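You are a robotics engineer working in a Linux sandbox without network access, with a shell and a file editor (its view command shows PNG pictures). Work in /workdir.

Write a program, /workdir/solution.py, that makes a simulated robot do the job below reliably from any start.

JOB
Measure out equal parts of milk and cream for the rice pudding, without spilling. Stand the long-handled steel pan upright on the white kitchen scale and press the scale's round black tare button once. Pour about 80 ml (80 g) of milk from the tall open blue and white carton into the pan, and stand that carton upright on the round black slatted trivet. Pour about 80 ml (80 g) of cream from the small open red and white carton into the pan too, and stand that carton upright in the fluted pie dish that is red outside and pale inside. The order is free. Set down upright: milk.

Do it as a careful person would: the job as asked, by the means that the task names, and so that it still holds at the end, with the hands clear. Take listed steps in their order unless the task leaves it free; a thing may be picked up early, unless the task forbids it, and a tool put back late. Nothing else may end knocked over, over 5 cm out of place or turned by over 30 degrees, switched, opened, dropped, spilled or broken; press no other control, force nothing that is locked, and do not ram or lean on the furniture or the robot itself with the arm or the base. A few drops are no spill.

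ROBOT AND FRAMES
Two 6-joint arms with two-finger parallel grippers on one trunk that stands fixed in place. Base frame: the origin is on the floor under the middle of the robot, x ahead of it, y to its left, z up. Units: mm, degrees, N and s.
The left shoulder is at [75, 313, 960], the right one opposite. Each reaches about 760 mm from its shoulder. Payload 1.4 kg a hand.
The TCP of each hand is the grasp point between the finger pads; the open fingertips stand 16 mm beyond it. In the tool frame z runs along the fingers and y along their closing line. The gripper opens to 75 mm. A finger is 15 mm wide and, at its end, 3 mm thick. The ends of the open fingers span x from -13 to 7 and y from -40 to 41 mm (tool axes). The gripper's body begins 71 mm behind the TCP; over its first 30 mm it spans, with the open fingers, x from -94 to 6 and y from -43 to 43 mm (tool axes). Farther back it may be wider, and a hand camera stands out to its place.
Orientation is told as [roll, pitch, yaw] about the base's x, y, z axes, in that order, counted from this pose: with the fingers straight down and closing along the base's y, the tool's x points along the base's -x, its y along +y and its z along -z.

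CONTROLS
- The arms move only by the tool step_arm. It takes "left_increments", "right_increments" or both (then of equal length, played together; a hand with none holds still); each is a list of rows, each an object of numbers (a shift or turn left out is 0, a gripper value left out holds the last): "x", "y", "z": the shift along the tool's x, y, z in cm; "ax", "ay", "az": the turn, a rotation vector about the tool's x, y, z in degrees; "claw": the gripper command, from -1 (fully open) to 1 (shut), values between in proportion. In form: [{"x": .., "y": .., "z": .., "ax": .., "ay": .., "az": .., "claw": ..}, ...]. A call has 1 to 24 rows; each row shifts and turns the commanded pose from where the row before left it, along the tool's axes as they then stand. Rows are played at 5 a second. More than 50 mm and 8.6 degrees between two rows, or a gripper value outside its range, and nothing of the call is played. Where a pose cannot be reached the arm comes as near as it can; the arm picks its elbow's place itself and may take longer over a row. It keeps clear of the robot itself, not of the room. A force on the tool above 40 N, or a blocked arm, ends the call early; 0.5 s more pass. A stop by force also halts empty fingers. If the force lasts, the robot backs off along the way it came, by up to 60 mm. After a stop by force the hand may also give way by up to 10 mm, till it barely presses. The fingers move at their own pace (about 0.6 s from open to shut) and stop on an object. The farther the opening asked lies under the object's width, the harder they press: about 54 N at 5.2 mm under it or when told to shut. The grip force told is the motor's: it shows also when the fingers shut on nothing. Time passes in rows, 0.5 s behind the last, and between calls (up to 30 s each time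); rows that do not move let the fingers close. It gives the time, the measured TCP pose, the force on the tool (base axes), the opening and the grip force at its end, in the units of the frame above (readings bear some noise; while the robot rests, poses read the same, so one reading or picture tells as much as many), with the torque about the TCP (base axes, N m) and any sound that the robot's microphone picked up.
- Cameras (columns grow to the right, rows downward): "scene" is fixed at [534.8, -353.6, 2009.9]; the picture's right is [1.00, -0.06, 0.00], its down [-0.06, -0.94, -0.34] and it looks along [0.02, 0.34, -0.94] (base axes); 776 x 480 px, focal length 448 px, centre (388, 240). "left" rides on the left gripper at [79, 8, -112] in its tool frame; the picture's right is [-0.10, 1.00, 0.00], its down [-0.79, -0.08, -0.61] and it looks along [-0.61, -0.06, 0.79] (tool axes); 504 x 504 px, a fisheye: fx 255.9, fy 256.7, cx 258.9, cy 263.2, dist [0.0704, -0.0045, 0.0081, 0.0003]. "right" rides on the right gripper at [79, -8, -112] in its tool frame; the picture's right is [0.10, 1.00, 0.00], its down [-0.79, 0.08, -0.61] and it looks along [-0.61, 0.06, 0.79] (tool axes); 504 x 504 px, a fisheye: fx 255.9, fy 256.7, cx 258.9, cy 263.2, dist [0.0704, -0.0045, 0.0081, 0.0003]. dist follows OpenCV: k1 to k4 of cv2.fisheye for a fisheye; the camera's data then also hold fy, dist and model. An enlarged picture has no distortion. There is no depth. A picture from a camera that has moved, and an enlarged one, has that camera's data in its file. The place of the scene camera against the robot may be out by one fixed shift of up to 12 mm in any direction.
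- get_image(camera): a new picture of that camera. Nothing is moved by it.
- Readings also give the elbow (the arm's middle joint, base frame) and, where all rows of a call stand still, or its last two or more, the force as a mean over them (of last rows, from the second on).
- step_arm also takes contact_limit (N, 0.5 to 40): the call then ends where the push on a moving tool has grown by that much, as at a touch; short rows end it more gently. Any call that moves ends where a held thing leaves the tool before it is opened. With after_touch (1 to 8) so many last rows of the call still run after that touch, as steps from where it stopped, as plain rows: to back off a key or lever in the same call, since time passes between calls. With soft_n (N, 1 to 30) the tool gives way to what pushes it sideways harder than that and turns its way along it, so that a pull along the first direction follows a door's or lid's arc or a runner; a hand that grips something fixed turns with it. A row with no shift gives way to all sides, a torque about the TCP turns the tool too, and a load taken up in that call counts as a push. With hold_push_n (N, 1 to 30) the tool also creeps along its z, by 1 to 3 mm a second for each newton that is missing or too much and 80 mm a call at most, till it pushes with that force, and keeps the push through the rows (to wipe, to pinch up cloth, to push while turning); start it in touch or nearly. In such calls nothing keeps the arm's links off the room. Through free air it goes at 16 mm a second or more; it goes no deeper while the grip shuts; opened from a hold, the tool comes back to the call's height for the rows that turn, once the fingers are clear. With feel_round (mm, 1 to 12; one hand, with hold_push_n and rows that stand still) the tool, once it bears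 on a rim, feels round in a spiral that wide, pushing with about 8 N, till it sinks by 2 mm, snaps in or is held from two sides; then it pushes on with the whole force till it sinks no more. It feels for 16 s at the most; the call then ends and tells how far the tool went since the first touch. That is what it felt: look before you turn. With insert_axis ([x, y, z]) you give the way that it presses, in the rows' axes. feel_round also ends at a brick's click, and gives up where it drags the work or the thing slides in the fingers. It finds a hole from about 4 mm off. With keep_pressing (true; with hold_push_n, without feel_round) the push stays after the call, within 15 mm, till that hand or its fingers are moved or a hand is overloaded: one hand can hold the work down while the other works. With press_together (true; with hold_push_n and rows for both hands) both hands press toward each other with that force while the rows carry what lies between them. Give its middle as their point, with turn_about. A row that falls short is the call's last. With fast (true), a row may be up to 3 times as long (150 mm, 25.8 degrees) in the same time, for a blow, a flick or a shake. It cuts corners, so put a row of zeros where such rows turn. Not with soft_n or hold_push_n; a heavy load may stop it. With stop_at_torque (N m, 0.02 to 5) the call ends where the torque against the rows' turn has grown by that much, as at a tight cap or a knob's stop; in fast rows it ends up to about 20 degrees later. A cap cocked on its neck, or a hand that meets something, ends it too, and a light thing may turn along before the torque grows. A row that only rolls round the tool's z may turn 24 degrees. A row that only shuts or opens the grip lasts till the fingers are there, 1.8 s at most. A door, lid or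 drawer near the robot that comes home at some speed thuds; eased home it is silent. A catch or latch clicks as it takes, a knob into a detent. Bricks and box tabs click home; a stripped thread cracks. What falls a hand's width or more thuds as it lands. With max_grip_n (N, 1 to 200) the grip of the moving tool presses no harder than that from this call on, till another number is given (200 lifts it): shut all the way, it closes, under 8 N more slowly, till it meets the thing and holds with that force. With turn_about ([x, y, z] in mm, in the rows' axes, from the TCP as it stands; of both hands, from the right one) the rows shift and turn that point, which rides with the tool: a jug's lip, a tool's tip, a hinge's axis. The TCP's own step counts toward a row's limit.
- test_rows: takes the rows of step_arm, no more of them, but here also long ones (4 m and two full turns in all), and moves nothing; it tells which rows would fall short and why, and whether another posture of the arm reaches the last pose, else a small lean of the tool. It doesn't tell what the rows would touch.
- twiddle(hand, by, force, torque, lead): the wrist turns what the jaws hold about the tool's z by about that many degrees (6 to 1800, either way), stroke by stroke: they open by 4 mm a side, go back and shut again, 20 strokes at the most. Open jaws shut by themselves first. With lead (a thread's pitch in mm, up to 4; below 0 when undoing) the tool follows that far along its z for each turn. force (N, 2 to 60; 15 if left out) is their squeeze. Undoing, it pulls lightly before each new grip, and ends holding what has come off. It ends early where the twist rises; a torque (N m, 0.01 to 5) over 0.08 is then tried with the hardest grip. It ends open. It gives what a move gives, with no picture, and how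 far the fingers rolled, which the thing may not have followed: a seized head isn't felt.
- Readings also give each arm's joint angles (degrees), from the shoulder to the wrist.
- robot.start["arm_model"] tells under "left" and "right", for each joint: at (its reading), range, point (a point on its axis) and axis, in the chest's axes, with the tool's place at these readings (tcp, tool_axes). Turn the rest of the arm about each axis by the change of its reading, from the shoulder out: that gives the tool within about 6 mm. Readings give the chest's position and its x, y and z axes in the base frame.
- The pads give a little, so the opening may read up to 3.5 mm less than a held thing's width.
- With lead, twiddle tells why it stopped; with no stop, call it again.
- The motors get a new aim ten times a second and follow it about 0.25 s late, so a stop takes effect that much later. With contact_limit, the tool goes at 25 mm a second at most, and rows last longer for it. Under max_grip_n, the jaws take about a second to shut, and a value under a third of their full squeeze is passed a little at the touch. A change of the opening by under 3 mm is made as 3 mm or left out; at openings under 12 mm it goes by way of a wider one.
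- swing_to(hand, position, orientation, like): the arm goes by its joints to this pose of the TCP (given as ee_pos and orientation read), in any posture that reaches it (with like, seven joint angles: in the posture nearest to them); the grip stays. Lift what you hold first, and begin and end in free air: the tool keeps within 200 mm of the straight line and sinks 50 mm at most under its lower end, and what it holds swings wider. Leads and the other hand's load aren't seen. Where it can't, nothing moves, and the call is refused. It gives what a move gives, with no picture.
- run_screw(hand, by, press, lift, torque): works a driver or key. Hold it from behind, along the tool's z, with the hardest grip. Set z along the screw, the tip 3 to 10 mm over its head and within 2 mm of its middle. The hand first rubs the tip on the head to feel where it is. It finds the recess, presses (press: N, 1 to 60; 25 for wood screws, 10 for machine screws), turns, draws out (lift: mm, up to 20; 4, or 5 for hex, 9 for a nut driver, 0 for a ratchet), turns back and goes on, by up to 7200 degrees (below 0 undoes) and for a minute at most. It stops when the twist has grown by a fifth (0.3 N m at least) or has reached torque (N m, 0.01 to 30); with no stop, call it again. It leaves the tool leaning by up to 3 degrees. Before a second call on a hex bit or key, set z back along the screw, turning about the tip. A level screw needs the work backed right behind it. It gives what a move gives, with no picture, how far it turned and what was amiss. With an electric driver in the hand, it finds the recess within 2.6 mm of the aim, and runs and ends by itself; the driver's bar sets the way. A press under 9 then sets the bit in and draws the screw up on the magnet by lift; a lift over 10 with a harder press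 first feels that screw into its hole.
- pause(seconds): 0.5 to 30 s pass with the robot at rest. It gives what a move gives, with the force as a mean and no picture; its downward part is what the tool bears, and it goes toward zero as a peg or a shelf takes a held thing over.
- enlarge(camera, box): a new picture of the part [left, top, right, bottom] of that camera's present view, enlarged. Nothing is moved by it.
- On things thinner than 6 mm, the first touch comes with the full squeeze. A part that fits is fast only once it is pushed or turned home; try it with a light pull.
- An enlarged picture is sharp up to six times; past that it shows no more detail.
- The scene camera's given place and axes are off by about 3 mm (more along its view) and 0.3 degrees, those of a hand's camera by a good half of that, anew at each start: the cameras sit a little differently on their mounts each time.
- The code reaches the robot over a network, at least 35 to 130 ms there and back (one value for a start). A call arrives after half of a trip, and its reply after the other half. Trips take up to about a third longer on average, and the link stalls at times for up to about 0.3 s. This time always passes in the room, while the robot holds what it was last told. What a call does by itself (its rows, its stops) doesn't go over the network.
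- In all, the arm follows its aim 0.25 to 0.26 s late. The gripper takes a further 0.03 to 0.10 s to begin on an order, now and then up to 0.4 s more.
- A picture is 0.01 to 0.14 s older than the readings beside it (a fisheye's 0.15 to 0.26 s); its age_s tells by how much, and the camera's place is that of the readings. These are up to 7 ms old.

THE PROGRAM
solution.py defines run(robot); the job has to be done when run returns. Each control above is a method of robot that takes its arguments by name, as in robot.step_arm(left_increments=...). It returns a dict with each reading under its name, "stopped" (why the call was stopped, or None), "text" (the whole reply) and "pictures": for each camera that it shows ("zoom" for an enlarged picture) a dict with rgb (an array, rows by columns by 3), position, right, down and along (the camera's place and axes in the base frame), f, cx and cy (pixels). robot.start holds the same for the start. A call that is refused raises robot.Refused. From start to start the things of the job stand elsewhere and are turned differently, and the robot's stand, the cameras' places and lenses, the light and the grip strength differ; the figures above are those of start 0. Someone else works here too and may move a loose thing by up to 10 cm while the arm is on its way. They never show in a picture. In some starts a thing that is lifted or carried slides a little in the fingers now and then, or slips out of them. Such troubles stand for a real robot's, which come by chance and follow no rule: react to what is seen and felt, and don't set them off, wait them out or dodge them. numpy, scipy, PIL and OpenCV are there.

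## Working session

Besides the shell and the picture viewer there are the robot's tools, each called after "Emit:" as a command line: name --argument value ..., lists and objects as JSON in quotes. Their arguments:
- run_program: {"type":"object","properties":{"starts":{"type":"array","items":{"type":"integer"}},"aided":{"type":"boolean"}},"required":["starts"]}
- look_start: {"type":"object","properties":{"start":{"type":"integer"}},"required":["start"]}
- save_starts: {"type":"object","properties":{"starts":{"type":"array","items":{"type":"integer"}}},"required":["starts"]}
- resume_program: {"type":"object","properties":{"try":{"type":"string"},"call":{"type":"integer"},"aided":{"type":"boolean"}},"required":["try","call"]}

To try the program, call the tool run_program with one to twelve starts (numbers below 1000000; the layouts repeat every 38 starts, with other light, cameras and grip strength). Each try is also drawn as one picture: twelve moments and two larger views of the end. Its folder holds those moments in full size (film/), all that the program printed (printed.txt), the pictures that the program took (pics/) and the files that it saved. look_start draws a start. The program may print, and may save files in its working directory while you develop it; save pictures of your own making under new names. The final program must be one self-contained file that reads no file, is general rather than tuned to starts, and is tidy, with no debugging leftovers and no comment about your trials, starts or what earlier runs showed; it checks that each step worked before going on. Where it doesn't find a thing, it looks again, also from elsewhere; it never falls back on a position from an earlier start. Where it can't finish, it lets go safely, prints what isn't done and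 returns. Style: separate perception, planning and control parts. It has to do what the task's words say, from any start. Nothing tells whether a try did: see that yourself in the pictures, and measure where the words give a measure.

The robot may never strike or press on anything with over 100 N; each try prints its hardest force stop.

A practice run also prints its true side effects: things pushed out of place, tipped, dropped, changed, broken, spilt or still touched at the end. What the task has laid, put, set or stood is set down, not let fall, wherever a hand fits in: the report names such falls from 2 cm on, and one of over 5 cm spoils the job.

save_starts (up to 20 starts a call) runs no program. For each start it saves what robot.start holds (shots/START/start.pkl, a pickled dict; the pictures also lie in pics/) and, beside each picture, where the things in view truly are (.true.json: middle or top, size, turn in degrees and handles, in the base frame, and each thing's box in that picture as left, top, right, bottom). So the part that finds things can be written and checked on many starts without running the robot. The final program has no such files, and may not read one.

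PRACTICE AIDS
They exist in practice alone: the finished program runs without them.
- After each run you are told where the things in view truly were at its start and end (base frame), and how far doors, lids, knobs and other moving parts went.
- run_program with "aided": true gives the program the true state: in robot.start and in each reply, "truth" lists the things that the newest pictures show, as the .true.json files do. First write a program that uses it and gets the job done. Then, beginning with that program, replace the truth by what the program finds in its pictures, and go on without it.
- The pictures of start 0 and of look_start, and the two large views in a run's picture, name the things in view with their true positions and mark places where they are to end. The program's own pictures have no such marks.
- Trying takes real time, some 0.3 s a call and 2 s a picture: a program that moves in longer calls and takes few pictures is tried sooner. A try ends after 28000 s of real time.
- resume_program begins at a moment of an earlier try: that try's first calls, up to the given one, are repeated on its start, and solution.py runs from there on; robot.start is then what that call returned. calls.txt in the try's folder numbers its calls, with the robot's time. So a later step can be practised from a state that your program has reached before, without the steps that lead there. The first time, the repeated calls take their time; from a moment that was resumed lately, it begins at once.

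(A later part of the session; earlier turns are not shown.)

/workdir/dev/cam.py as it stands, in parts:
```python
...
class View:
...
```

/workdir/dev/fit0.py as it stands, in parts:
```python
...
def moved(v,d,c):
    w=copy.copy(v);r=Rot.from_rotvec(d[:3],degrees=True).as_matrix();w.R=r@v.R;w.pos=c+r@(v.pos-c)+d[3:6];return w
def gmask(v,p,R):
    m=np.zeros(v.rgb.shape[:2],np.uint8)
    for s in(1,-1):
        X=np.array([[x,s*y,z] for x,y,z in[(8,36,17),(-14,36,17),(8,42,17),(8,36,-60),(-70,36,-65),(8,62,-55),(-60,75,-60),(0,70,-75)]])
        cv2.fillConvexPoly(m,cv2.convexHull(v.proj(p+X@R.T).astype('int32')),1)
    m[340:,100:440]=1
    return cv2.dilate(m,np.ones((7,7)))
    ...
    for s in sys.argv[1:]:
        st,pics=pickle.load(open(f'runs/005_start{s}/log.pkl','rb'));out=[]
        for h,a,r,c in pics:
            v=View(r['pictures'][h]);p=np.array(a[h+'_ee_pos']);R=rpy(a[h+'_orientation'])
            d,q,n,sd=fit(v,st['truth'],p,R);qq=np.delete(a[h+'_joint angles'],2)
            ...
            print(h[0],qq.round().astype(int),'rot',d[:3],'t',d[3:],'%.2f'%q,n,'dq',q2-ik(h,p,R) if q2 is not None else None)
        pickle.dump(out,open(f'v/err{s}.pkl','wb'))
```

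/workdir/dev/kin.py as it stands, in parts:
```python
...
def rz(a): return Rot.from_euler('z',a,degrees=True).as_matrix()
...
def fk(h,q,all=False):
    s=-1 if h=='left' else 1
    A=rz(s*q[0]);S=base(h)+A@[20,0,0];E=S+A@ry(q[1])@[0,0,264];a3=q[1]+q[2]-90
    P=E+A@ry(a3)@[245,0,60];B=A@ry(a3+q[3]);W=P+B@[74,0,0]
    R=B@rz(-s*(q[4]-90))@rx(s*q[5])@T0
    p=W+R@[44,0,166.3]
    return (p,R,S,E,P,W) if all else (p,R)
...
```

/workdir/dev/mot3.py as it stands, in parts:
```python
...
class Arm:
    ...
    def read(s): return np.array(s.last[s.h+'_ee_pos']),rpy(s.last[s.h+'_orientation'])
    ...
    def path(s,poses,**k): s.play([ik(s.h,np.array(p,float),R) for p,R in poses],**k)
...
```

```bash
cd /workdir; cat > sfm1.py <<'E'
import sys;sys.path.insert(0,'dev')
from fit0 import *
import pickle,time
from scipy.optimize import least_squares
np.set_printoptions(precision=2,suppress=True,linewidth=200)
def rays(v,u):
    m=(u+.5-v.c)/v.f;r=np.hypot(*m.T)+1e-9;t=r.copy();k=v.dist
    for i in range(6):
        t2=t*t;t=r/(1+t2*(k[0]+t2*(k[1]+t2*(k[2]+t2*k[3]))))
    return np.c_[m*(np.sin(t)/r)[:,None],np.cos(t)]
s=sys.argv[1]
st,pics=pickle.load(open(f'runs/005_start{s}/log.pkl','rb'))
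E=pickle.load(open(f'v/err{s}.pkl','rb'))
sift=cv2.SIFT_create(1200,contrastThreshold=.015);F=[]
for (h,a,r,c),e in zip(pics,E):
    v=View(r['pictures'][h]);p=np.array(a[h+'_ee_pos']);R=rpy(a[h+'_orientation'])
    g=(255*(cv2.cvtColor(v.rgb,cv2.COLOR_RGB2GRAY)/255)**.6).astype('uint8')
    m=1-gmask(v,p,R);yy,xx=np.mgrid[:504,:504];m[np.hypot(xx-258,yy-262)>290]=0
    k,d=sift.detectAndCompute(g,m);d=np.sqrt(d/d.sum(1,keepdims=True))
    w=moved(v,e[4],p)
    F.append(dict(h=h,q=ik(h,p,R),d=d,ray=rays(v,np.array([x.pt for x in k])-.25)@v.R.T@R,c=(v.pos-p)@R,tp=w.pos,tR=w.R@v.R.T@R,sd=e[6],Rc=R.T@v.R))
print(np.array([f['c'] for f in F])[[0,3,6,9,12,15,18,19,22,25]])
Mm={}
for i in range(len(F)):
    for j in range(i):
        S=F[i]['d']@F[j]['d'].T;b=S.argmax(1);n=np.arange(len(b));s1=S[n,b];mut=S.argmax(0)[b]==n;S[n,b]=0
        k=mut&((1-s1)<.6*(1-S.max(1)));Mm[i,j]=(n[k],b[k])
def epi(Ci,Cj,a,b):
    A=a@Ci[1].T;B=b@Cj[1].T;t=Ci[0]-Cj[0]
    na,nb=np.cross(t,A),np.cross(t,B);return (na*B).sum(1)/np.sqrt((na**2).sum(1)+(nb**2).sum(1)+1)*256
def cam(f,x,g):
    p,R=fk(f['h'],f['q']+x[:6]+x[6:12]);return p+R@(f['c']+g[:3]),R@Rot.from_rotvec(g[3:],degrees=True).as_matrix()
def solve(ids,sv=.15,show=False):
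    ids=list(ids);pr=[(i,j) for (i,j),m in Mm.items() if i in ids and j in ids and len(m[0])>=12]
    N=24+6*len(ids);x=np.zeros(N);sig=np.r_[[4]*12,[1.7]*3,[.17]*3,[1.7]*3,[.17]*3,[sv]*(N-24)]
    def idx(i):
        o=0 if F[i]['h']=='left' else 6;k=24+6*ids.index(i);return np.r_[o:o+6,k:k+6,12+o:18+o]
    def C(i,y): return cam(F[i],y[:12],y[12:])
    for sc in[20,10,5,3,2,1,1,.7,.7,.5,.5]:
        Cs={i:[C(i,x[idx(i)]+d) for d in np.r_[np.zeros((1,18)),np.eye(18)*.01]] for i in ids}
        H=np.diag(1/sig**2);b=x/sig**2;rs=[]
        for i,j in pr:
            a,c=Mm[i,j];a,c=F[i]['ray'][a],F[j]['ray'][c];r=epi(Cs[i][0],Cs[j][0],a,c);J=np.zeros((len(r),N));rs.append(r)
            for m in range(18):
                if 6<=m<12:
                    J[:,idx(i)[m]]+=Ji[m-6];J[:,idx(j)[m]]+=Jj[m-6];continue
                if m==0:Ji=[];Jj=[]
                Ji.append((epi(Cs[i][m+1],Cs[j][0],a,c)-r)/.01);Jj.append((epi(Cs[i][0],Cs[j][m+1],a,c)-r)/.01)
                J[:,idx(i)[m]]+=Ji[-1];J[:,idx(j)[m]]+=Jj[-1]
            w=1/(1+(r/sc)**2)**2/sc**2/4;u=np.unique(np.r_[idx(i),idx(j)]);J=J[:,u]
            H[np.ix_(u,u)]+=J.T@(J*w[:,None]);b[u]+=J.T@(w*r)
        x=x-np.linalg.solve(H,b)
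    r=np.concatenate(rs);print(len(pr),len(r),np.mean(abs(r)<1),np.median(abs(r)),'\n',x[:12],x[12:24],'\n',np.sqrt(np.diag(np.linalg.inv(H)))[:12],'view sd',x[24:].reshape(-1,6).std(0))
    if show:
        for i in ids:
            p,R=C(i,x[idx(i)]);print(i,x[idx(i)][6:12],p-F[i]['tp'],Rot.from_matrix(R@F[i]['tR'].T).as_rotvec(degrees=True))
solve([0,1,2,7,10,12,13,14,15,17,19,20,21,26,29,31,32,33,34,36],show=True)
solve([1,2,12,14,15,20,21,31,33,34])
E
python sfm1.py 13; python sfm1.py 0
```

```text
[[  79.31    6.89 -112.95]
 [  79.58    6.96 -112.63]
 [  79.54    6.7  -113.17]
 [  79.31    6.79 -112.75]
 [  79.      6.4  -113.01]
 [  78.97    6.71 -113.03]
 [  79.47    6.95 -112.97]
 [  79.36   -7.44 -110.25]
 [  79.33   -7.16 -110.34]
 [  79.53   -7.27 -110.55]]
168 7095 0.6835799859055673 0.35722658610900143 
 [-0.04  0.67 -0.34  1.44  0.86 -2.01 -0.14  0.4  -0.03  0.93 -1.13  3.16] [ 0.38 -0.9  -0.04  0.01  0.01  0.02  0.92  0.06 -1.63 -0.02  0.14  0.  ] 
 [0.19 0.19 0.35 0.3  0.18 0.22 0.2  0.19 0.36 0.3  0.18 0.22] view sd [0.05 0.04 0.04 0.03 0.03 0.04]
0 [-0.06 -0.03 -0.02 -0.03 -0.02  0.03] [-7.01  0.69 -4.48] [0.01 0.23 0.68]
1 [ 0.   -0.04 -0.07 -0.02 -0.01 -0.01] [-9.78  3.18 -5.71] [ 0.01 -0.25  0.59]
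2 [-0.   -0.03 -0.06 -0.05 -0.04  0.03] [-7.59  8.25  8.85] [-1.21  1.73  0.31]
7 [ 0.05 -0.06 -0.02  0.   -0.02 -0.  ] [-7.57  2.29 -4.98] [-0.06  0.17  0.58]
10 [-0.05 -0.02 -0.02 -0.03  0.03  0.04] [-6.11 -0.82 -4.15] [0.15 0.19 0.81]
12 [ 0.09  0.08  0.06  0.04  0.03 -0.03] [-3.52  2.29 -0.22] [0.34 0.52 0.44]
13 [-0.06  0.07  0.03 -0.01  0.    0.  ] [-5.38 -0.62 -4.91] [0.14 0.19 0.86]
14 [ 0.05  0.06  0.05  0.04  0.03 -0.03] [-3.63  2.24 -5.55] [-0.18  0.41  0.53]
15 [-0.01 -0.03  0.02  0.04  0.   -0.01] [-1.33 -1.36 18.79] [0.77 2.55 0.72]
17 [-0.02 -0.    0.02  0.02 -0.   -0.01] [-4.68  1.47 -6.83] [-0.12  0.2   0.68]
19 [-0.06  0.   -0.04 -0.03  0.01  0.04] [ 2.2   4.44 -1.01] [-0.02  0.67  0.28]
20 [-0.02  0.01 -0.04 -0.06  0.09 -0.04] [ 1.65  3.76 -5.04] [-0.01  0.28  0.43]
21 [-0.   -0.06 -0.03 -0.03 -0.05  0.08] [-10.41   4.32   7.42] [0.18 1.01 0.34]
26 [ 0.   -0.04 -0.02 -0.   -0.02  0.03] [ 2.11  4.35 -0.38] [-0.06  0.72  0.3 ]
29 [-0.04  0.01 -0.04 -0.   -0.02  0.01] [-2.35  7.67 -3.95] [-0.2   0.35  0.04]
31 [ 0.05  0.06  0.06  0.05 -0.01 -0.06] [-2.51 12.86 -2.88] [-0.54  0.41 -0.41]
32 [-0.01  0.03  0.05  0.02 -0.02  0.03] [-3.06  8.27 -6.31] [-0.14  0.19 -0.1 ]
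33 [ 0.08  0.02  0.06  0.06  0.   -0.07] [ 4.77 15.31 -6.3 ] [-0.3   0.46 -0.23]
34 [ 0.04 -0.02 -0.    0.   -0.01 -0.02] [ 3.11 10.5  -2.62] [-0.32  0.58 -0.08]
36 [-0.03 -0.01  0.    0.    0.02 -0.01] [13.79 13.64 -8.18] [-0.05  0.93  0.4 ]
35 1195 0.6192468619246861 0.46674344326055955 
 [-0.15  0.8  -0.11  1.08  0.82 -2.06 -0.08  0.5   0.19  0.62 -1.16  3.09] [ 0.14 -0.16 -0.17  0.    0.01  0.01  0.7  -0.42 -0.72 -0.02  0.08  0.01] 
 [0.37 0.35 0.54 0.53 0.26 0.29 0.36 0.39 0.62 0.53 0.26 0.29] view sd [0.03 0.04 0.04 0.04 0.03 0.02]
[[  78.8     8.51 -112.65]
 [  79.1     8.45 -112.53]
 [  78.74    8.37 -112.71]
 [  79.05    8.8  -112.45]
 [  79.09    8.62 -112.88]
 [  78.61    8.32 -112.52]
 [  78.75    8.46 -112.45]
 [  80.2    -8.25 -111.45]
 [  79.76   -8.15 -111.48]
 [  79.89   -8.   -111.24]]
150 5865 0.5558397271952259 0.6855982036971449 
 [-2.61  1.32  1.51  4.65 -1.16  0.95  2.64  0.17 -0.22  0.7   2.05 -2.64] [ 0.31 -0.58  1.11 -0.01 -0.17  0.01  0.91 -0.42 -2.17 -0.06 -0.    0.  ] 
 [0.22 0.27 0.45 0.41 0.2  0.25 0.24 0.24 0.46 0.37 0.19 0.23] view sd [0.04 0.05 0.04 0.04 0.04 0.04]
0 [-0.02 -0.03 -0.04  0.    0.06 -0.  ] [-29.7    9.23  -5.58] [-0.2  -0.34  2.3 ]
1 [ 0.07 -0.05 -0.06 -0.04  0.03 -0.07] [-31.52  13.71  -8.52] [-0.44 -0.65  2.33]
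2 [-0.05 -0.11 -0.06 -0.04  0.02  0.05] [-26.29   7.53   5.93] [-1.08  1.09  2.62]
7 [ 0.01 -0.04 -0.    0.01  0.04 -0.07] [-30.62   8.34  -6.9 ] [-0.1  -0.39  2.27]
10 [-0.07  0.06  0.03 -0.01 -0.01  0.06] [-25.54   0.01  -4.52] [ 0.09 -0.35  2.83]
12 [ 0.01  0.    0.    0.   -0.    0.02] [-20.56  -5.6   25.68] [ 3.32 11.87  8.9 ]
13 [ 0.05  0.02 -0.   -0.04 -0.04 -0.  ] [-26.09   3.36 -17.94] [1.34 1.51 2.4 ]
14 [-0.01  0.07  0.02  0.01  0.01  0.01] [-23.91   7.77  -8.93] [-0.26 -0.62  2.72]
15 [-0.08  0.06  0.05  0.02  0.01  0.01] [-17.33   9.41 -35.56] [ 1.64 -3.67  1.42]
17 [ 0.07  0.01  0.05  0.1  -0.13  0.01] [  2.21  40.49 -44.66] [-7.17  4.66 -3.87]
19 [ 0.01 -0.02 -0.06 -0.06 -0.01  0.03] [-6.12  8.4  -6.11] [-0.12 -0.41  1.14]
20 [-0.    0.01 -0.08 -0.08  0.01  0.01] [-4.28  7.05 -1.24] [-0.56 -0.23  1.78]
21 [ 0.01 -0.04 -0.05 -0.04 -0.07  0.06] [-15.06  15.38  -1.79] [-0.58 -0.36  0.85]
26 [-0.03 -0.08 -0.   -0.01 -0.03  0.06] [-1.18  7.05  2.33] [-0.63  0.34  1.66]
29 [-0.03 -0.03 -0.    0.02  0.04  0.02] [-3.33 16.12  0.9 ] [-0.9   0.43  0.83]
31 [ 0.04  0.04  0.04  0.03 -0.01 -0.06] [-10.25  25.28  -1.07] [-1.32 -0.37  0.3 ]
32 [-0.03  0.05  0.03  0.03  0.04  0.01] [-6.92  6.17 -4.75] [-0.4  -0.09  1.91]
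33 [ 0.05  0.03  0.09  0.07  0.01 -0.1 ] [ 6.69 14.71 -5.37] [-0.5   0.21  1.66]
34 [ 0.02  0.01  0.03  0.03 -0.   -0.04] [-2.39  1.64 14.08] [-0.76  1.76  2.03]
36 [-0.04  0.03  0.    0.03  0.03 -0.  ] [11.36 10.31 -2.59] [-0.37  1.07  2.33]
35 1016 0.43208661417322836 1.8975411864604648 
 [-2.69  2.86  0.21  4.45 -1.58  0.37  2.08  0.31 -0.26  0.5   1.6  -2.48] [-0.18 -0.07  0.29  0.04  0.04  0.    0.59 -0.42 -0.72 -0.03  0.01  0.  ] 
 [0.47 0.74 0.89 0.85 0.3  0.38 0.47 0.52 0.79 0.6  0.3  0.32] view sd [0.03 0.03 0.04 0.03 0.03 0.02]
```

```bash
cd /workdir; python - <<'E'
s=open('sfm1.py').read()
s=s.replace("def solve(ids,sv=.15,show=False):","def solve(ids,sv=.15,show=False,x0=None,sch=[20,10,5,3,2,1,1,.7,.7,.5,.5]):")
s=s.replace("    def idx(i):","    if x0 is not None: x[:12]=x0\n    def idx(i):")
s=s.replace("r=np.concatenate(rs);print(","r=np.concatenate(rs);print('cost',(r**2/(r**2+.5)).sum(),np.histogram(abs(r),[0,.5,1,2,4,8,16,32,64,999])[0],")
s=s[:s.index("solve([0,1,2,7")]+'''
ids=[0,1,2,7,10,12,13,14,15,17,19,20,21,26,29,31,32,33,34,36]
D={'13':[.6,2.1,-2.4,1.8,.9,-2,-1.3,0,-.6,1.5,-1.7,2.4],'0':[.4,8.1,-6,5.4,-.7,1.4,0,.9,-1.8,1.5,1,-3.2]}
solve(ids,x0=D[s],sch=[4,2,1,1,1,1,.7,.7,.7,.7,.7,.7,.7,.7,.7],show=True)
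solve(ids,sch=[20,10,5,3,2,2,2,1,1,1,1,1,1,1,1,1,1,1,1,.7,.7,.7,.7,.7,.7,.7,.7,.7])
'''
open('sfm1.py','w').write(s)
E
python sfm1.py 0 | tail -27;python sfm1.py 13 | tail -27
```

```text
 [  79.89   -8.   -111.24]]
cost 3072.287627637339 [2583  679  376  245  309  565  271  293  544] 150 5865 0.5561807331628303 0.6830746670673716 
 [-2.64  1.43  1.49  4.56 -1.2   0.9   2.56  0.14 -0.2   0.72  2.08 -2.65] [ 0.41 -0.68  1.11 -0.02 -0.16  0.01  0.9  -0.45 -2.2  -0.06 -0.01  0.  ] 
 [0.22 0.26 0.44 0.41 0.19 0.25 0.24 0.24 0.46 0.37 0.19 0.23] view sd [0.04 0.05 0.05 0.04 0.04 0.04]
0 [-0.02 -0.04 -0.04  0.    0.06 -0.  ] [-29.04   9.32  -5.86] [-0.2  -0.32  2.26]
1 [ 0.07 -0.05 -0.06 -0.04  0.03 -0.08] [-30.83  13.91  -8.87] [-0.44 -0.65  2.29]
2 [-0.04 -0.11 -0.07 -0.05  0.02  0.04] [-25.62   7.48   5.68] [-1.1   1.1   2.58]
7 [ 0.01 -0.04  0.    0.01  0.04 -0.07] [-29.98   8.4   -7.12] [-0.09 -0.36  2.23]
10 [-0.07  0.05  0.02 -0.02 -0.    0.05] [-24.92  -0.24  -4.85] [ 0.09 -0.35  2.79]
12 [ 0.01  0.    0.    0.   -0.    0.02] [-19.79  -5.51  25.09] [ 3.35 11.87  8.87]
13 [ 0.05  0.04  0.02 -0.04 -0.05  0.01] [-25.58   3.04 -18.56] [1.36 1.59 2.36]
14 [-0.01  0.07  0.02  0.01  0.02  0.  ] [-23.38   7.65  -9.3 ] [-0.23 -0.62  2.68]
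15 [-0.08  0.06  0.05  0.03  0.01  0.  ] [-17.09   9.06 -35.78] [ 1.67 -3.62  1.39]
17 [ 0.07  0.01  0.05  0.09 -0.13  0.01] [  2.67  40.19 -44.84] [-7.14  4.66 -3.89]
19 [ 0.01 -0.03 -0.06 -0.06 -0.01  0.03] [-6.31  8.12 -6.02] [-0.15 -0.43  1.05]
20 [-0.    0.01 -0.09 -0.09  0.01  0.01] [-4.53  6.75 -1.13] [-0.58 -0.25  1.69]
21 [ 0.01 -0.04 -0.05 -0.05 -0.07  0.06] [-15.18  15.06  -1.71] [-0.61 -0.38  0.77]
26 [-0.03 -0.08 -0.01 -0.01 -0.03  0.06] [-1.36  6.77  2.4 ] [-0.65  0.32  1.57]
29 [-0.03 -0.02  0.    0.02  0.04  0.02] [-3.32 15.73  0.98] [-0.92  0.42  0.75]
31 [ 0.05  0.04  0.04  0.03 -0.01 -0.06] [-10.38  24.71  -0.93] [-1.35 -0.38  0.21]
32 [-0.04  0.05  0.04  0.03  0.04  0.02] [-6.78  5.7  -4.66] [-0.42 -0.1   1.82]
33 [ 0.06  0.03  0.09  0.07  0.01 -0.1 ] [ 6.76 14.26 -5.31] [-0.52  0.19  1.58]
34 [ 0.02  0.01  0.03  0.02  0.01 -0.04] [-2.17  1.32 14.15] [-0.78  1.72  1.92]
36 [-0.03  0.03  0.01  0.03  0.03 -0.01] [11.36  9.9  -2.49] [-0.39  1.05  2.25]
cost 3074.2452660900244 [2569  691  384  240  324  546  272  295  544] 150 5865 0.5558397271952259 0.6855982036971449 
 [-2.61  1.32  1.51  4.65 -1.16  0.95  2.64  0.17 -0.22  0.7   2.05 -2.64] [ 0.31 -0.58  1.11 -0.01 -0.17  0.01  0.91 -0.42 -2.17 -0.06 -0.    0.  ] 
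 [0.22 0.27 0.45 0.41 0.2  0.25 0.24 0.24 0.46 0.37 0.19 0.23] view sd [0.04 0.05 0.04 0.04 0.04 0.04]
 [  79.53   -7.27 -110.55]]
cost 2849.0412462855684 [4041  809  434  290  201  165  226  326  603] 168 7095 0.6835799859055673 0.3572168255210687 
 [-0.04  0.67 -0.34  1.44  0.86 -2.01 -0.14  0.4  -0.03  0.93 -1.13  3.16] [ 0.38 -0.9  -0.04  0.01  0.01  0.02  0.92  0.06 -1.63 -0.02  0.14  0.  ] 
 [0.19 0.19 0.35 0.3  0.18 0.22 0.2  0.19 0.36 0.3  0.18 0.22] view sd [0.05 0.04 0.04 0.03 0.03 0.04]
0 [-0.06 -0.03 -0.02 -0.03 -0.02  0.03] [-7.01  0.69 -4.48] [0.01 0.23 0.68]
1 [ 0.   -0.04 -0.07 -0.02 -0.01 -0.01] [-9.78  3.18 -5.71] [ 0.01 -0.25  0.59]
2 [-0.   -0.03 -0.06 -0.05 -0.04  0.03] [-7.59  8.25  8.85] [-1.21  1.73  0.31]
7 [ 0.05 -0.06 -0.02  0.   -0.02 -0.  ] [-7.57  2.29 -4.98] [-0.06  0.17  0.58]
10 [-0.05 -0.02 -0.02 -0.03  0.03  0.04] [-6.11 -0.82 -4.15] [0.15 0.19 0.81]
12 [ 0.09  0.08  0.06  0.04  0.03 -0.03] [-3.52  2.29 -0.22] [0.34 0.52 0.44]
13 [-0.06  0.07  0.03 -0.01  0.    0.  ] [-5.38 -0.62 -4.91] [0.14 0.19 0.86]
14 [ 0.05  0.06  0.05  0.04  0.03 -0.03] [-3.63  2.24 -5.55] [-0.18  0.41  0.53]
15 [-0.01 -0.03  0.02  0.04  0.   -0.01] [-1.33 -1.36 18.79] [0.77 2.55 0.72]
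17 [-0.02 -0.    0.02  0.02 -0.   -0.01] [-4.68  1.47 -6.83] [-0.12  0.2   0.68]
19 [-0.06  0.   -0.04 -0.03  0.01  0.04] [ 2.2   4.44 -1.01] [-0.02  0.67  0.28]
20 [-0.02  0.01 -0.04 -0.06  0.09 -0.04] [ 1.65  3.76 -5.04] [-0.01  0.28  0.43]
21 [-0.   -0.06 -0.03 -0.03 -0.05  0.08] [-10.41   4.32   7.42] [0.18 1.01 0.34]
26 [ 0.   -0.04 -0.02 -0.   -0.02  0.03] [ 2.11  4.35 -0.38] [-0.06  0.72  0.3 ]
29 [-0.04  0.01 -0.04 -0.   -0.02  0.01] [-2.35  7.67 -3.95] [-0.2   0.35  0.04]
31 [ 0.05  0.06  0.06  0.05 -0.01 -0.06] [-2.51 12.86 -2.88] [-0.54  0.41 -0.41]
32 [-0.01  0.03  0.05  0.02 -0.02  0.03] [-3.06  8.27 -6.3 ] [-0.14  0.19 -0.1 ]
33 [ 0.08  0.02  0.06  0.06  0.   -0.07] [ 4.77 15.31 -6.3 ] [-0.3   0.46 -0.23]
34 [ 0.04 -0.02 -0.    0.   -0.01 -0.02] [ 3.11 10.5  -2.62] [-0.32  0.58 -0.08]
36 [-0.03 -0.01  0.    0.    0.02 -0.01] [13.79 13.64 -8.18] [-0.05  0.93  0.4 ]
cost 2849.041693344842 [4042  808  434  290  201  166  225  326  603] 168 7095 0.6835799859055673 0.35722658610900143 
 [-0.04  0.67 -0.34  1.44  0.86 -2.01 -0.14  0.4  -0.03  0.93 -1.13  3.16] [ 0.38 -0.9  -0.04  0.01  0.01  0.02  0.92  0.06 -1.63 -0.02  0.14  0.  ] 
 [0.19 0.19 0.35 0.3  0.18 0.22 0.2  0.19 0.36 0.3  0.18 0.22] view sd [0.05 0.04 0.04 0.03 0.03 0.04]
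```

```bash
cd /workdir; python - <<'E'
s=open('sfm1.py').read()
s=s[:s.index("def cam(f,x,g)")].replace("sd=e[6],","sd=e[6],good=e[5],").replace("print(np.array([f['c']","#")+'''
D={'13':[.6,2.1,-2.4,1.8,.9,-2,-1.3,0,-.6,1.5,-1.7,2.4],'0':[.4,8.1,-6,5.4,-.7,1.4,0,.9,-1.8,1.5,1,-3.2]}
n=len(F);pr=[(i,j) for (i,j),m in Mm.items() if len(m[0])>=12]
C0=[]
for f in F:
    p,R=fk(f['h'],f['q']+(D[s][:6] if f['h']=='left' else D[s][6:]));C0.append((p+R@f['c'],R))
def C(i,y): return C0[i][0]+y[3:],Rot.from_rotvec(y[:3],degrees=True).as_matrix()@C0[i][1]
x=np.zeros((n,6));sig=np.tile([4,4,4,40,40,40.],n)
T=np.array([np.r_[Rot.from_matrix(f['tR']@c[1].T).as_rotvec(degrees=True),f['tp']-c[0]] for f,c in zip(F,C0)])
for sc in[20,10,10,5,5,3,2,1,1,.7,.7,.5,.5]:
    Cs=[[C(i,x[i]+d) for d in np.r_[np.zeros((1,6)),np.eye(6)*.01]] for i in range(n)]
    H=np.diag(1/sig**2);b=x.ravel()/sig**2;rs=[];inl=np.zeros(n)
    for i,j in pr:
        a,c=Mm[i,j];a,c=F[i]['ray'][a],F[j]['ray'][c];r=epi(Cs[i][0],Cs[j][0],a,c);rs.append(r)
        J=np.array([(epi(Cs[i][m+1],Cs[j][0],a,c)-r)/.01 for m in range(6)]+[(epi(Cs[i][0],Cs[j][m+1],a,c)-r)/.01 for m in range(6)]).T
        if np.linalg.norm(C0[i][0]-C0[j][0])<25: continue
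        inl[[i,j]]+=(abs(r)<1).sum()
        w=1/(1+(r/sc)**2)**2/sc**2/4;u=np.r_[6*i:6*i+6,6*j:6*j+6]
        H[np.ix_(u,u)]+=J.T@(J*w[:,None]);b[u]+=J.T@(w*r)
    for i in range(n):
        e=x[i]-T[i];w=1/np.array([.5,.5,.5,4,4,4])**2;w=w/(1+(w*e*e).sum()/6)**2;u=np.r_[6*i:6*i+6];H[u,u]+=w;b[u]+=w*e
    x=x-np.linalg.solve(H,b).reshape(n,6)
r=np.concatenate(rs);print(np.histogram(abs(r),[0,.5,1,2,4,8,16,32,64,999])[0])
out=[]
for i,f in enumerate(F):
    p,R=C(i,x[i]);p=p-R@f['c'];q=ik(f['h'],p,R);out.append((f['h'],f['q'],p,R))
    print(i,f['q'].round().astype(int),int(inl[i]),x[i].round(1),'dq',None if q is None else (q-f['q']).round(1))
pickle.dump(out,open(f'v/ba{s}.pkl','wb'))
'''
open('sfm2.py','w').write(s)
E
python sfm2.py 0;python sfm2.py 13
```

```text
[17612  3719  1988  1001   693   651   626   890  1666]
0 [  0 -11  78  79  90   0] 677 [ 0.1  0.1  0.1 -0.8 -1.8 -1. ] dq [ 0.8  7.8 -5.4  5.2 -0.4  1.8]
1 [ -6  -9  75  83  73 -27] 803 [ 0.1 -0.1  0.1 -1.  -8.4  0.9] dq [ 2.3  7.6 -5.7  4.9  0.2  3.3]
2 [  7  -9  75  83 107  27] 519 [-0.  -0.   0.2 -1.5  4.8 -0.5] dq [-0.7  7.5 -5.2  5.  -1.1  0.5]
3 [  0 -11  77  79  90   0] 723 [ 0.1  0.1 -0.1 -0.8 -1.5 -0.1] dq [ 0.8  8.  -5.8  5.4 -0.4  1.7]
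4 [  6 -12  79  79  93 -25] 809 [-0.2  0.1  0.1 -0.8  0.9 -2.3] dq [ 0.1  7.7 -5.   4.9 -1.   1.3]
5 [ -6 -12  79  78  87  24] 903 [ 0.3  0.  -0.1 -1.2 -3.8 -2.4] dq [ 1.4  7.5 -4.9  4.8  0.   2.1]
6 [  0 -11  78  79  90   0] 705 [ 0.   0.   0.2 -0.8 -1.4 -0.5] dq [ 0.7  7.9 -5.7  5.3 -0.4  1.8]
7 [  0 -26  96  60  90   0] 1104 [ 0.2  0.1  0.   1.2 -0.9 -7.9] dq [ 0.8  7.5 -3.5  3.6 -0.3  1.5]
8 [ 0 -5 85 79 90  0] 1028 [ 0.1 -0.   0.1  0.5 -0.9  3.3] dq [ 0.6  8.5 -7.2  6.2 -0.6  1.6]
9 [  0 -13  70  78  90   0] 702 [ 0.2 -0.   0.1 -2.3 -2.7 -2.5] dq [ 1.2  7.1 -4.4  4.7  0.   2. ]
10 [31 -3 71 78 96  9] 968 [-0.1  0.4  0.1  4.9 19.6  2.4] dq [-3.7  7.3 -5.6  5.9 -2.8 -2. ]
11 [14 11 45 78 86 -4] 813 [ 0.1  0.2 -0.1 -1.3  6.6 10.4] dq [ -0.6  12.  -15.6  11.4  -1.3   0.5]
12 [ 7 28 18 75 80 -7] 613 [ 0.8  4.8 -0.1 -3.2  1.6 -4.2] dq None
13 [ 36   8  72  68 104  22] 664 [-1.5 -1.5  0.1 12.2 21.1 19.3] dq [ -3.7   8.1 -11.1   7.6  -2.8  -2.1]
14 [ 29 -12 103  36  81  -6] 550 [ 0.1  0.5 -0.1  4.8 15.7 -0.9] dq [-2.7  7.8 -5.6  6.2 -3.1 -0.8]
15 [ 57 -28 128  32 139  34] 322 [ 0.2  0.7 -0.3 19.9 30.9 -8.8] dq [-8.6  4.1 -0.3 -2.2 -7.5 -7.8]
16 [ 51 -32 119  40 107 -47] 665 [ -0.3   0.9  -0.5  14.8  21.4 -14.5] dq [-6.9  5.8 -1.6  2.4 -6.9 -3.5]
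17 [ 55 -36 125  38 110 -85] 726 [ -0.2   1.2  -0.4  16.7  23.1 -17.7] dq [-7.9  5.3 -1.   2.2 -7.6 -4.2]
18 [  0 -12  78  78  90   0] 735 [ 0.1  0.1 -0.1 -0.9 -1.5 -0.1] dq [ 0.8  7.9 -5.8  5.4 -0.4  1.7]
19 [  0 -11  78  79  90   0] 867 [-0.2  0.3 -0.1  3.1 -0.7  2.4] dq [-0.1  2.  -3.3  2.1  1.2 -3.3]
20 [ -6  -9  75  83  73 -26] 897 [-0.2  0.4 -0.1  3.6 -1.8  1.7] dq [-0.2  2.1 -3.2  2.1  1.2 -3.5]
21 [  6  -9  75  83 107  26] 836 [-0.1 -0.1 -0.1  2.9  0.1  1.8] dq [-0.   1.7 -3.   1.8  1.2 -3.2]
22 [  0 -11  77  79  90   0] 780 [-0.2  0.2 -0.   2.  -0.   1.9] dq [ 0.1  1.7 -2.9  2.   1.3 -3.2]
23 [  6 -12  79  79  93 -25] 815 [-0.   0.1 -0.2  3.  -1.9  1.8] dq [-0.7  1.8 -3.   1.9  0.8 -3.6]
24 [ -6 -12  79  79  87  24] 1272 [-0.4  0.2 -0.1  2.2  1.5  1.3] dq [ 0.7  1.6 -2.7  1.9  1.7 -2.8]
25 [  0 -12  78  79  90   0] 1081 [-0.1  0.2 -0.3  2.8 -0.8  2.2] dq [-0.3  1.9 -3.2  2.1  1.1 -3.2]
26 [  0 -26  95  61  90   0] 1555 [ 0.1  0.  -0.3  0.7  0.1 -1. ] dq [-0.1  0.9 -1.5  1.2  1.2 -3. ]
27 [ 0 -6 87 78 90  0] 946 [-0.5  0.3 -0.   2.8  0.8  4.1] dq [ 0.3  2.  -3.7  2.6  1.6 -3. ]
28 [  0 -13  70  79  90   0] 1436 [-0.   0.1 -0.3  1.9 -0.2  0.9] dq [-0.1  1.5 -2.5  1.7  1.1 -3.1]
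29 [31 -4 72 78 96  9] 1055 [-0.2 -0.1 -0.3  0.5 -1.1  2.6] dq [-0.3  1.3 -2.9  2.2  1.2 -3.3]
30 [14 10 49 76 86 -4] 1152 [-0.1  0.2 -0.1  1.1  0.7  2.8] dq [ 0.1  2.3 -4.5  3.1  1.2 -3.1]
31 [ 8 25 25 75 80 -7] 722 [ 0.1  0.7  0.3  3.6 -4.4  5.6] dq None
32 [ 36   7  72  67 104  21] 726 [-0.2 -0.2 -0.2 -0.4  0.1  1.6] dq [ 0.1  1.  -2.3  2.   1.4 -3. ]
33 [ 29 -13 103  35  81  -6] 943 [-0.   0.2 -0.2 -2.5 -2.7 -1.8] dq [-0.3  0.2 -0.9  1.4  0.9 -3.2]
34 [ 58 -29 128  30 140  33] 440 [ 0.3 -0.4 -0.1 -0.8 -2.4 -2.3] dq [-0.  -0.1 -0.6  0.7  1.2 -3.4]
35 [ 51 -32 119  40 107 -47] 1214 [ 0.1 -0.1 -0.   0.1 -4.4  0.4] dq [-0.9  0.1 -1.5  1.7  0.3 -3.8]
36 [ 55 -36 125  39 109 -85] 1249 [ 0.   0.  -0.4  1.  -3.8  2. ] dq [-1.   0.6 -2.2  2.   0.5 -3.6]
37 [  0 -12  79  78  90   0] 1059 [-0.3  0.1 -0.1  1.8  0.8  2.1] dq [ 0.3  1.6 -2.9  2.   1.5 -3. ]
[22419  3917  1999  1124   731   640   723  1079  1823]
0 [  0 -11  79  79  89   0] 1110 [-0.  -0.1  0.1 -0.8 -0.1  0.8] dq [ 0.6  2.  -2.6  2.   0.9 -1.9]
1 [ -6  -9  76  82  73 -26] 929 [-0.  -0.2 -0.  -0.8 -0.7  0.8] dq [ 0.7  1.9 -2.5  1.9  0.9 -1.9]
2 [  7  -9  75  83 108  27] 860 [-0.  -0.2  0.  -0.4 -0.5  0.6] dq [ 0.7  2.  -2.5  1.8  1.  -1.9]
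3 [  0 -11  77  79  90   0] 946 [-0.  -0.1 -0.1 -0.5 -1.   1.2] dq [ 0.9  2.1 -2.8  2.1  1.  -1.8]
4 [  6 -12  79  79  93 -25] 959 [-0.1 -0.1  0.1 -1.3  0.2  0.4] dq [ 0.5  1.9 -2.4  1.9  0.9 -1.9]
5 [ -6 -12  79  78  87  25] 1029 [ 0.1 -0.2 -0.2  0.1 -1.7  0. ] dq [ 1.1  2.  -2.4  1.6  1.2 -1.7]
6 [  0 -12  78  79  90   0] 1027 [-0.  -0.2  0.2 -0.8 -0.7  0.8] dq [ 0.7  2.  -2.6  1.9  1.  -1.7]
7 [  0 -25  95  61  90   0] 1344 [ 0.  -0.2 -0.  -0.8 -1.  -1.5] dq [ 1.   1.7 -1.8  1.4  1.2 -1.8]
8 [ 0 -5 86 79 90  0] 1262 [-0.  -0.3  0.1 -1.8 -0.5  0.9] dq [ 0.7  1.7 -2.3  1.9  1.  -1.8]
9 [  0 -13  71  78  90   0] 1354 [ 0.  -0.1  0.  -1.  -0.6  0.5] dq [ 0.8  1.9 -2.5  1.9  1.1 -1.9]
10 [31 -4 71 78 96  9] 1310 [ 0.1 -0.1  0.1 -0.2  2.1  1.3] dq [ 0.3  2.  -2.7  2.1  0.9 -2.3]
11 [14 11 46 78 86 -4] 1156 [ 0.1 -0.1 -0.  -0.9 -0.4  3. ] dq [ 0.8  2.8 -4.3  3.   1.2 -2. ]
12 [ 8 27 20 79 80 -7] 792 [ 0.2 -0.   0.1 -0.4 -1.5  4.2] dq None
13 [ 36   7  73  68 105  22] 893 [ 0.2 -0.1  0.   1.   3.3  1.1] dq [ 0.1  1.9 -2.5  1.9  0.8 -2.5]
14 [ 29 -12 103  36  81  -6] 981 [ 0.3 -0.   0.  -0.9  2.2 -1.2] dq [ 0.4  1.7 -1.8  1.8  1.  -2.3]
15 [ 58 -29 128  31 140  34] 647 [ 0.3 -0.2  0.   2.2  4.6 -4.1] dq [-0.4  1.3 -0.8  0.1  0.5 -3.4]
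16 [ 52 -32 119  40 108 -47] 1063 [ 0.1 -0.2 -0.2  1.7  4.3 -4.2] dq [-0.5  1.1 -0.8  0.8 -0.  -3.1]
17 [ 55 -36 125  39 110 -85] 876 [ 0.3 -0.1 -0.   3.2  5.4 -3.4] dq [-1.3  1.2 -1.   1.  -0.4 -3.5]
18 [  1 -12  79  78  91   0] 1185 [ 0.  -0.2 -0.2 -1.  -1.2  0.2] dq [ 1.   1.8 -2.3  1.7  1.1 -1.8]
19 [  0 -11  78  79  90   0] 1331 [ 0.   0.1 -0.3  1.5 -1.1  1.4] dq [-1.7  0.6 -1.4  1.9 -1.8  2.3]
20 [ -6  -9  75  83  73 -26] 1187 [-0.2  0.3 -0.2  1.7 -2.5  1.3] dq [-1.8  0.8 -1.6  2.1 -1.7  2. ]
21 [  6  -9  75  83 107  26] 961 [ 0.  -0.3 -0.3  1.7  1.   0.3] dq [-1.2  0.2 -0.9  1.4 -1.5  2.8]
22 [  0 -11  77  79  91   1] 1296 [ 0.   0.1 -0.1  1.3 -0.5  0.9] dq [-1.5  0.4 -1.2  1.7 -1.8  2.4]
23 [  6 -12  78  79  93 -25] 1098 [ 0.1  0.1 -0.4  1.3 -1.9  1.2] dq [-2.   0.5 -1.3  1.8 -2.   2.2]
24 [ -6 -12  79  78  87  25] 1473 [-0.   0.  -0.   1.9 -0.1  1.1] dq [-1.3  0.5 -1.3  1.7 -1.6  2.4]
25 [  0 -11  78  79  90   0] 1308 [ 0.1  0.1 -0.3  1.8 -1.5  1.4] dq [-1.9  0.6 -1.4  1.8 -1.9  2.3]
26 [  0 -25  95  61  90   0] 1787 [ 0.3  0.1 -0.2  0.7 -0.8  0.5] dq [-1.8  0.2 -0.8  1.6 -2.2  2.4]
27 [ 0 -5 86 79 90  0] 1434 [-0.3  0.  -0.1  1.5 -0.1  1.3] dq [-1.3  0.4 -1.3  1.8 -1.4  2.5]
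28 [ -1 -13  69  79  90   0] 2012 [ 0.2  0.1 -0.1  1.1 -0.9  1. ] dq [-1.7  0.5 -1.3  1.8 -2.   2.3]
29 [31 -3 71 79 97  9] 1279 [-0.1  0.  -0.2 -0.1 -0.2  1.2] dq [-1.3  0.2 -1.1  1.9 -1.5  2.5]
30 [14 10 48 77 86 -4] 1391 [ 0.   0.2 -0.1  0.3  0.8  0.6] dq [-1.2  0.5 -1.4  2.1 -1.6  2.6]
31 [ 7 26 22 77 80 -7] 843 [ 0.2  0.4 -0.1  1.   1.5  0.1] dq None
32 [ 36   8  72  68 104  21] 733 [-0.1 -0.  -0.1 -1.4  0.8 -0.4] dq [-1.  -0.1 -0.4  1.5 -1.4  2.7]
33 [ 29 -12 103  36  81  -7] 917 [-0.2  0.4 -0.  -3.  -0.6 -0.9] dq [-1.1 -0.4 -0.1  1.8 -1.5  2.5]
34 [ 58 -28 129  30 140  33] 576 [ 0.2 -0.4  0.1 -2.5 -0.7 -1.6] dq [-0.7 -0.7  0.2  1.3 -1.2  2.6]
35 [ 51 -32 119  40 107 -47] 1091 [-0.1  0.1  0.  -2.  -3.2  1.1] dq [-1.5 -0.7 -0.6  2.2 -1.8  2.3]
36 [ 55 -36 125  38 110 -85] 1306 [-0.1 -0.1 -0.3 -2.2 -3.9  2.1] dq [-1.5 -0.7 -0.7  2.4 -1.5  2.4]
37 [  0 -12  78  79  90   0] 1284 [-0.   0.1 -0.1  1.3 -0.5  1.4] dq [-1.4  0.5 -1.4  1.8 -1.7  2.3]
```

```bash
cd /workdir; python - <<'E'
import sys;sys.path.insert(0,'dev')
from kin import *
import pickle
np.set_printoptions(precision=1,suppress=True,linewidth=200)
for s in(0,13):
    for i,(h,q,p,R) in enumerate(pickle.load(open(f'v/ba{s}.pkl','rb'))):
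        if i%19 in(3,6,18) or (s==13 and i>18):continue
        p0,R0=fk(h,q);A=rz(q[0]*(-1 if h=='left' else 1));w=Rot.from_matrix(R@R0.T).as_rotvec(degrees=True)
        print(s,h[0],q.round().astype(int),'dp',p-p0,'armplane',(p-p0)@A,'rot',w,'armplane',w@A,'tool',w@R0)
E
```

```text
0 l [  0 -11  78  79  90   0] dp [ 11.5  -6.4 -14.8] armplane [ 11.5  -6.5 -14.8] rot [-1.2  7.6  0.6] armplane [-1.2  7.6  0.6] tool [ 0.7  7.6 -1.2]
0 l [ -6  -9  75  83  73 -27] dp [ 11.2 -11.7 -12.6] armplane [  9.8 -12.9 -12.6] rot [-2.   7.7  0.5] armplane [-1.1  7.9  0.5] tool [ 3.9  6.1 -3.3]
0 l [  7  -9  75  83 107  27] dp [ 11.1  -1.3 -14.9] armplane [ 11.2   0.  -14.9] rot [-0.4  7.2  0.7] armplane [-1.2  7.1  0.7] tool [-2.5  6.7  0.9]
0 l [  6 -12  79  79  93 -25] dp [ 11.4  -5.4 -16.5] armplane [ 11.9  -4.2 -16.5] rot [-0.7  7.6  0.5] armplane [-1.5  7.5  0.5] tool [ 4.   6.5 -0.8]
0 l [ -6 -12  79  78  87  24] dp [ 12.   -7.2 -15.5] armplane [ 11.2  -8.4 -15.5] rot [-1.7  7.4  0.4] armplane [-0.9  7.6  0.4] tool [-2.6  7.1 -1.3]
0 l [  0 -26  96  60  90   0] dp [ 14.8  -5.9 -20.7] armplane [ 14.8  -5.9 -20.7] rot [-1.3  7.6  0.1] armplane [-1.3  7.6  0.1] tool [ 0.7  7.6 -1. ]
0 l [ 0 -5 85 79 90  0] dp [ 9.5 -5.8 -8.1] armplane [ 9.5 -5.7 -8.1] rot [-1.   7.5  0.8] armplane [-1.   7.5  0.8] tool [ 0.7  7.5 -1.1]
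0 l [  0 -13  70  78  90   0] dp [ 13.5  -7.3 -19.4] armplane [ 13.5  -7.3 -19.4] rot [-1.2  7.5  0.3] armplane [-1.2  7.5  0.3] tool [ 0.6  7.5 -1.1]
0 l [31 -3 71 78 96  9] dp [ 12.9   8.2 -17.8] armplane [  6.8  13.7 -17.8] rot [2.6 7.4 0.5] armplane [-1.6  7.7  0.5] tool [-0.2  7.8 -0.5]
0 l [14 11 45 78 86 -4] dp [ 11.6  -2.8 -22.9] armplane [ 11.9   0.1 -22.9] rot [0.6 8.  0.1] armplane [-1.4  7.9  0.1] tool [ 1.4  7.7 -1.6]
0 l [ 7 28 18 75 80 -7] dp [ 11.   -6.9 -62.6] armplane [ 11.8  -5.4 -62.6] rot [ 0.3 12.7 -0.2] armplane [-1.3 12.6 -0.2] tool [ 2.5 12.  -3.2]
0 l [ 36   8  72  68 104  22] dp [19.1  8.8 -3.1] armplane [10.2 18.4 -3.1] rot [1.7 5.  0.5] armplane [-1.6  5.   0.5] tool [-0.9  5.2 -0. ]
0 l [ 29 -12 103  36  81  -6] dp [ 13.7   3.7 -25.7] armplane [ 10.1   9.9 -25.7] rot [ 2.5  7.9 -0.2] armplane [-1.7  8.2 -0.2] tool [ 2.   7.7 -2.5]
0 l [ 57 -28 128  32 139  34] dp [ 24.5  15.2 -20.8] armplane [  0.4  28.9 -20.8] rot [ 5.   5.1 -0.6] armplane [-1.6  7.  -0.6] tool [-1.6  5.1  4.8]
0 l [ 51 -32 119  40 107 -47] dp [ 18.3   6.6 -27. ] armplane [  6.4  18.4 -27. ] rot [ 4.3  6.4 -0.6] armplane [-2.3  7.4 -0.6] tool [6.8 3.7 0.8]
0 l [ 55 -36 125  38 110 -85] dp [ 19.7   7.6 -29.4] armplane [  5.   20.5 -29.4] rot [ 4.7  6.4 -0.5] armplane [-2.5  7.5 -0.5] tool [ 7.8 -1.2  1. ]
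0 r [  0 -11  78  79  90   0] dp [ 2.1 -6.5  4.8] armplane [ 2.2 -6.5  4.8] rot [-2.8  0.9  2. ] armplane [-2.8  0.9  2. ] tool [ 1.2  0.9 -3.2]
0 r [ -6  -9  75  83  73 -26] dp [ 3.7 -7.2  3.2] armplane [ 4.5 -6.8  3.2] rot [-2.7  0.4  2. ] armplane [-2.7  0.1  2. ] tool [ 0.7  1.4 -3. ]
0 r [  6  -9  75  83 107  26] dp [ 1.2 -5.5  5.4] armplane [ 0.6 -5.6  5.4] rot [-2.7  1.2  2. ] armplane [-2.5  1.5  2. ] tool [ 1.3 -0.  -3.3]
0 r [  6 -12  79  79  93 -25] dp [ 3.5 -7.5  5.6] armplane [ 2.7 -7.8  5.6] rot [-2.7  0.6  1.8] armplane [-2.6  0.9  1.8] tool [ 0.7  1.2 -3. ]
0 r [ -6 -12  79  79  87  24] dp [ 0.3 -4.   3.1] armplane [ 0.7 -4.   3.1] rot [-2.9  0.9  2. ] armplane [-3.   0.6  2. ] tool [ 1.6  0.1 -3.3]
0 r [  0 -26  95  61  90   0] dp [ 0.3 -6.   2.4] armplane [ 0.4 -6.   2.4] rot [-3.   0.7  1. ] armplane [-3.   0.6  1. ] tool [ 1.2  0.7 -2.9]
0 r [ 0 -6 87 78 90  0] dp [ 2.5 -5.2  7.1] armplane [ 2.5 -5.2  7.1] rot [-2.5  1.   2.6] armplane [-2.5  0.9  2.6] tool [ 1.4  1.  -3.4]
0 r [  0 -13  70  79  90   0] dp [ 1.  -6.2  3. ] armplane [ 1.  -6.2  3. ] rot [-2.9  0.7  1.3] armplane [-2.9  0.7  1.3] tool [ 1.2  0.7 -3. ]
0 r [31 -4 72 78 96  9] dp [ 2.7 -7.   5.3] armplane [-1.3 -7.4  5.3] rot [-2.9 -0.6  1.8] armplane [-2.8  1.   1.8] tool [ 1.4  0.5 -3.1]
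0 r [14 10 49 76 86 -4] dp [ 1.9 -5.   2.8] armplane [ 0.7 -5.3  2.8] rot [-3.1 -0.1  1.4] armplane [-3.   0.7  1.4] tool [ 1.1  1.  -3.1]
0 r [ 8 25 25 75 80 -7] dp [ 3.6 -9.1  2.7] armplane [ 2.4 -9.5  2.7] rot [-3.1  0.3  1.3] armplane [-3.   0.7  1.3] tool [ 0.5  1.4 -3. ]
0 r [ 36   7  72  67 104  21] dp [ 2.  -5.4  4.3] armplane [-1.6 -5.5  4.3] rot [-3.1 -0.5  1.8] armplane [-2.8  1.4  1.8] tool [ 1.5  0.1 -3.3]
0 r [ 29 -13 103  35  81  -6] dp [ 2.1 -6.7  0.7] armplane [-1.4 -6.9  0.7] rot [-2.8 -1.2  0.9] armplane [-3.1  0.3  0.9] tool [ 1.   0.9 -2.9]
0 r [ 58 -29 128  30 140  33] dp [ 0.9 -6.1  4.7] armplane [-4.6 -4.   4.7] rot [-3.5 -0.7  0.5] armplane [-2.4  2.6  0.5] tool [ 1.  -0.6 -3.4]
0 r [ 51 -32 119  40 107 -47] dp [ 3.6 -6.7  7.5] armplane [-3.  -7.   7.5] rot [-3.1 -1.4  1. ] armplane [-3.   1.5  1. ] tool [ 0.3  1.1 -3.3]
0 r [ 55 -36 125  39 109 -85] dp [ 4.4 -4.7  9.5] armplane [-1.2 -6.3  9.5] rot [-3.1 -1.4  0.7] armplane [-2.9  1.7  0.7] tool [-0.6  1.3 -3.2]
13 l [  0 -11  79  79  89   0] dp [2.1 1.3 1.4] armplane [2.2 1.3 1.4] rot [ 1.8  1.4 -1.7] armplane [ 1.8  1.4 -1.7] tool [-0.5  1.4  2.4]
13 l [ -6  -9  76  82  73 -26] dp [2.8 0.7 0.9] armplane [2.9 0.4 0.9] rot [ 1.6  0.9 -1.8] armplane [ 1.7  0.7 -1.8] tool [0.2 1.5 2.1]
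13 l [  7  -9  75  83 108  27] dp [2.1 0.4 1.7] armplane [2.  0.6 1.7] rot [ 2.   1.7 -1.8] armplane [ 1.7  1.9 -1.8] tool [-1.   0.7  2.9]
13 l [  6 -12  79  79  93 -25] dp [2.5 1.1 1.8] armplane [2.4 1.4 1.8] rot [ 1.9  1.3 -1.6] armplane [ 1.8  1.5 -1.6] tool [0.1 1.5 2.4]
13 l [ -6 -12  79  78  87  25] dp [ 2.6 -0.6  0.1] armplane [ 2.6 -0.9  0.1] rot [ 1.8  1.4 -1.9] armplane [ 1.9  1.2 -1.9] tool [-1.   1.   2.6]
13 l [  0 -25  95  61  90   0] dp [2.3 0.2 0. ] armplane [2.3 0.2 0. ] rot [ 2.1  1.4 -1.3] armplane [ 2.1  1.3 -1.3] tool [-0.4  1.3  2.5]
13 l [ 0 -5 86 79 90  0] dp [1.5 1.  2.4] armplane [1.5 1.  2.4] rot [ 1.5  1.2 -2.1] armplane [ 1.5  1.2 -2.1] tool [-0.7  1.2  2.5]
13 l [  0 -13  71  78  90   0] dp [2.2 0.8 0.3] armplane [2.2 0.8 0.3] rot [ 2.1  1.4 -1.4] armplane [ 2.1  1.4 -1.4] tool [-0.5  1.4  2.4]
13 l [31 -4 71 78 96  9] dp [2.9 1.8 0.6] armplane [1.5 3.1 0.6] rot [ 2.6  0.4 -1.6] armplane [ 2.   1.7 -1.6] tool [-1.   1.3  2.7]
13 l [14 11 46 78 86 -4] dp [ 2.4 -1.1 -1.6] armplane [ 2.6 -0.5 -1.6] rot [ 2.5  0.7 -1.4] armplane [ 2.2  1.3 -1.4] tool [-0.5  1.5  2.5]
13 l [ 8 27 20 79 80 -7] dp [ 2.7 -2.4 -4.3] armplane [ 3.  -2.  -4.3] rot [ 2.4  0.8 -1. ] armplane [ 2.3  1.1 -1. ] tool [-0.3  1.6  2.2]
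13 l [ 36   7  73  68 105  22] dp [ 3.1  2.  -0.9] armplane [ 1.4  3.5 -0.9] rot [ 2.8  0.5 -1.8] armplane [ 2.   2.1 -1.8] tool [-1.2  1.   3. ]
13 l [ 29 -12 103  36  81  -6] dp [ 3.5  0.  -3. ] armplane [ 3.   1.7 -3. ] rot [ 2.8 -0.  -1. ] armplane [ 2.4  1.3 -1. ] tool [-0.4  1.8  2.4]
13 l [ 58 -29 128  31 140  34] dp [3.6 2.1 0. ] armplane [0.2 4.1 0. ] rot [ 3.7  0.1 -0.7] armplane [ 1.9  3.2 -0.7] tool [-0.9  0.1  3.7]
13 l [ 52 -32 119  40 108 -47] dp [ 4.2  1.2 -0.3] armplane [ 1.6  4.  -0.3] rot [ 3.1 -0.5 -1.3] armplane [ 2.3  2.1 -1.3] tool [0.6 1.1 3.1]
13 l [ 55 -36 125  39 110 -85] dp [5.5 1.6 0.8] armplane [1.9 5.4 0.8] rot [ 3.3 -0.5 -1.1] armplane [ 2.3  2.4 -1.1] tool [1.3 0.7 3.2]
```

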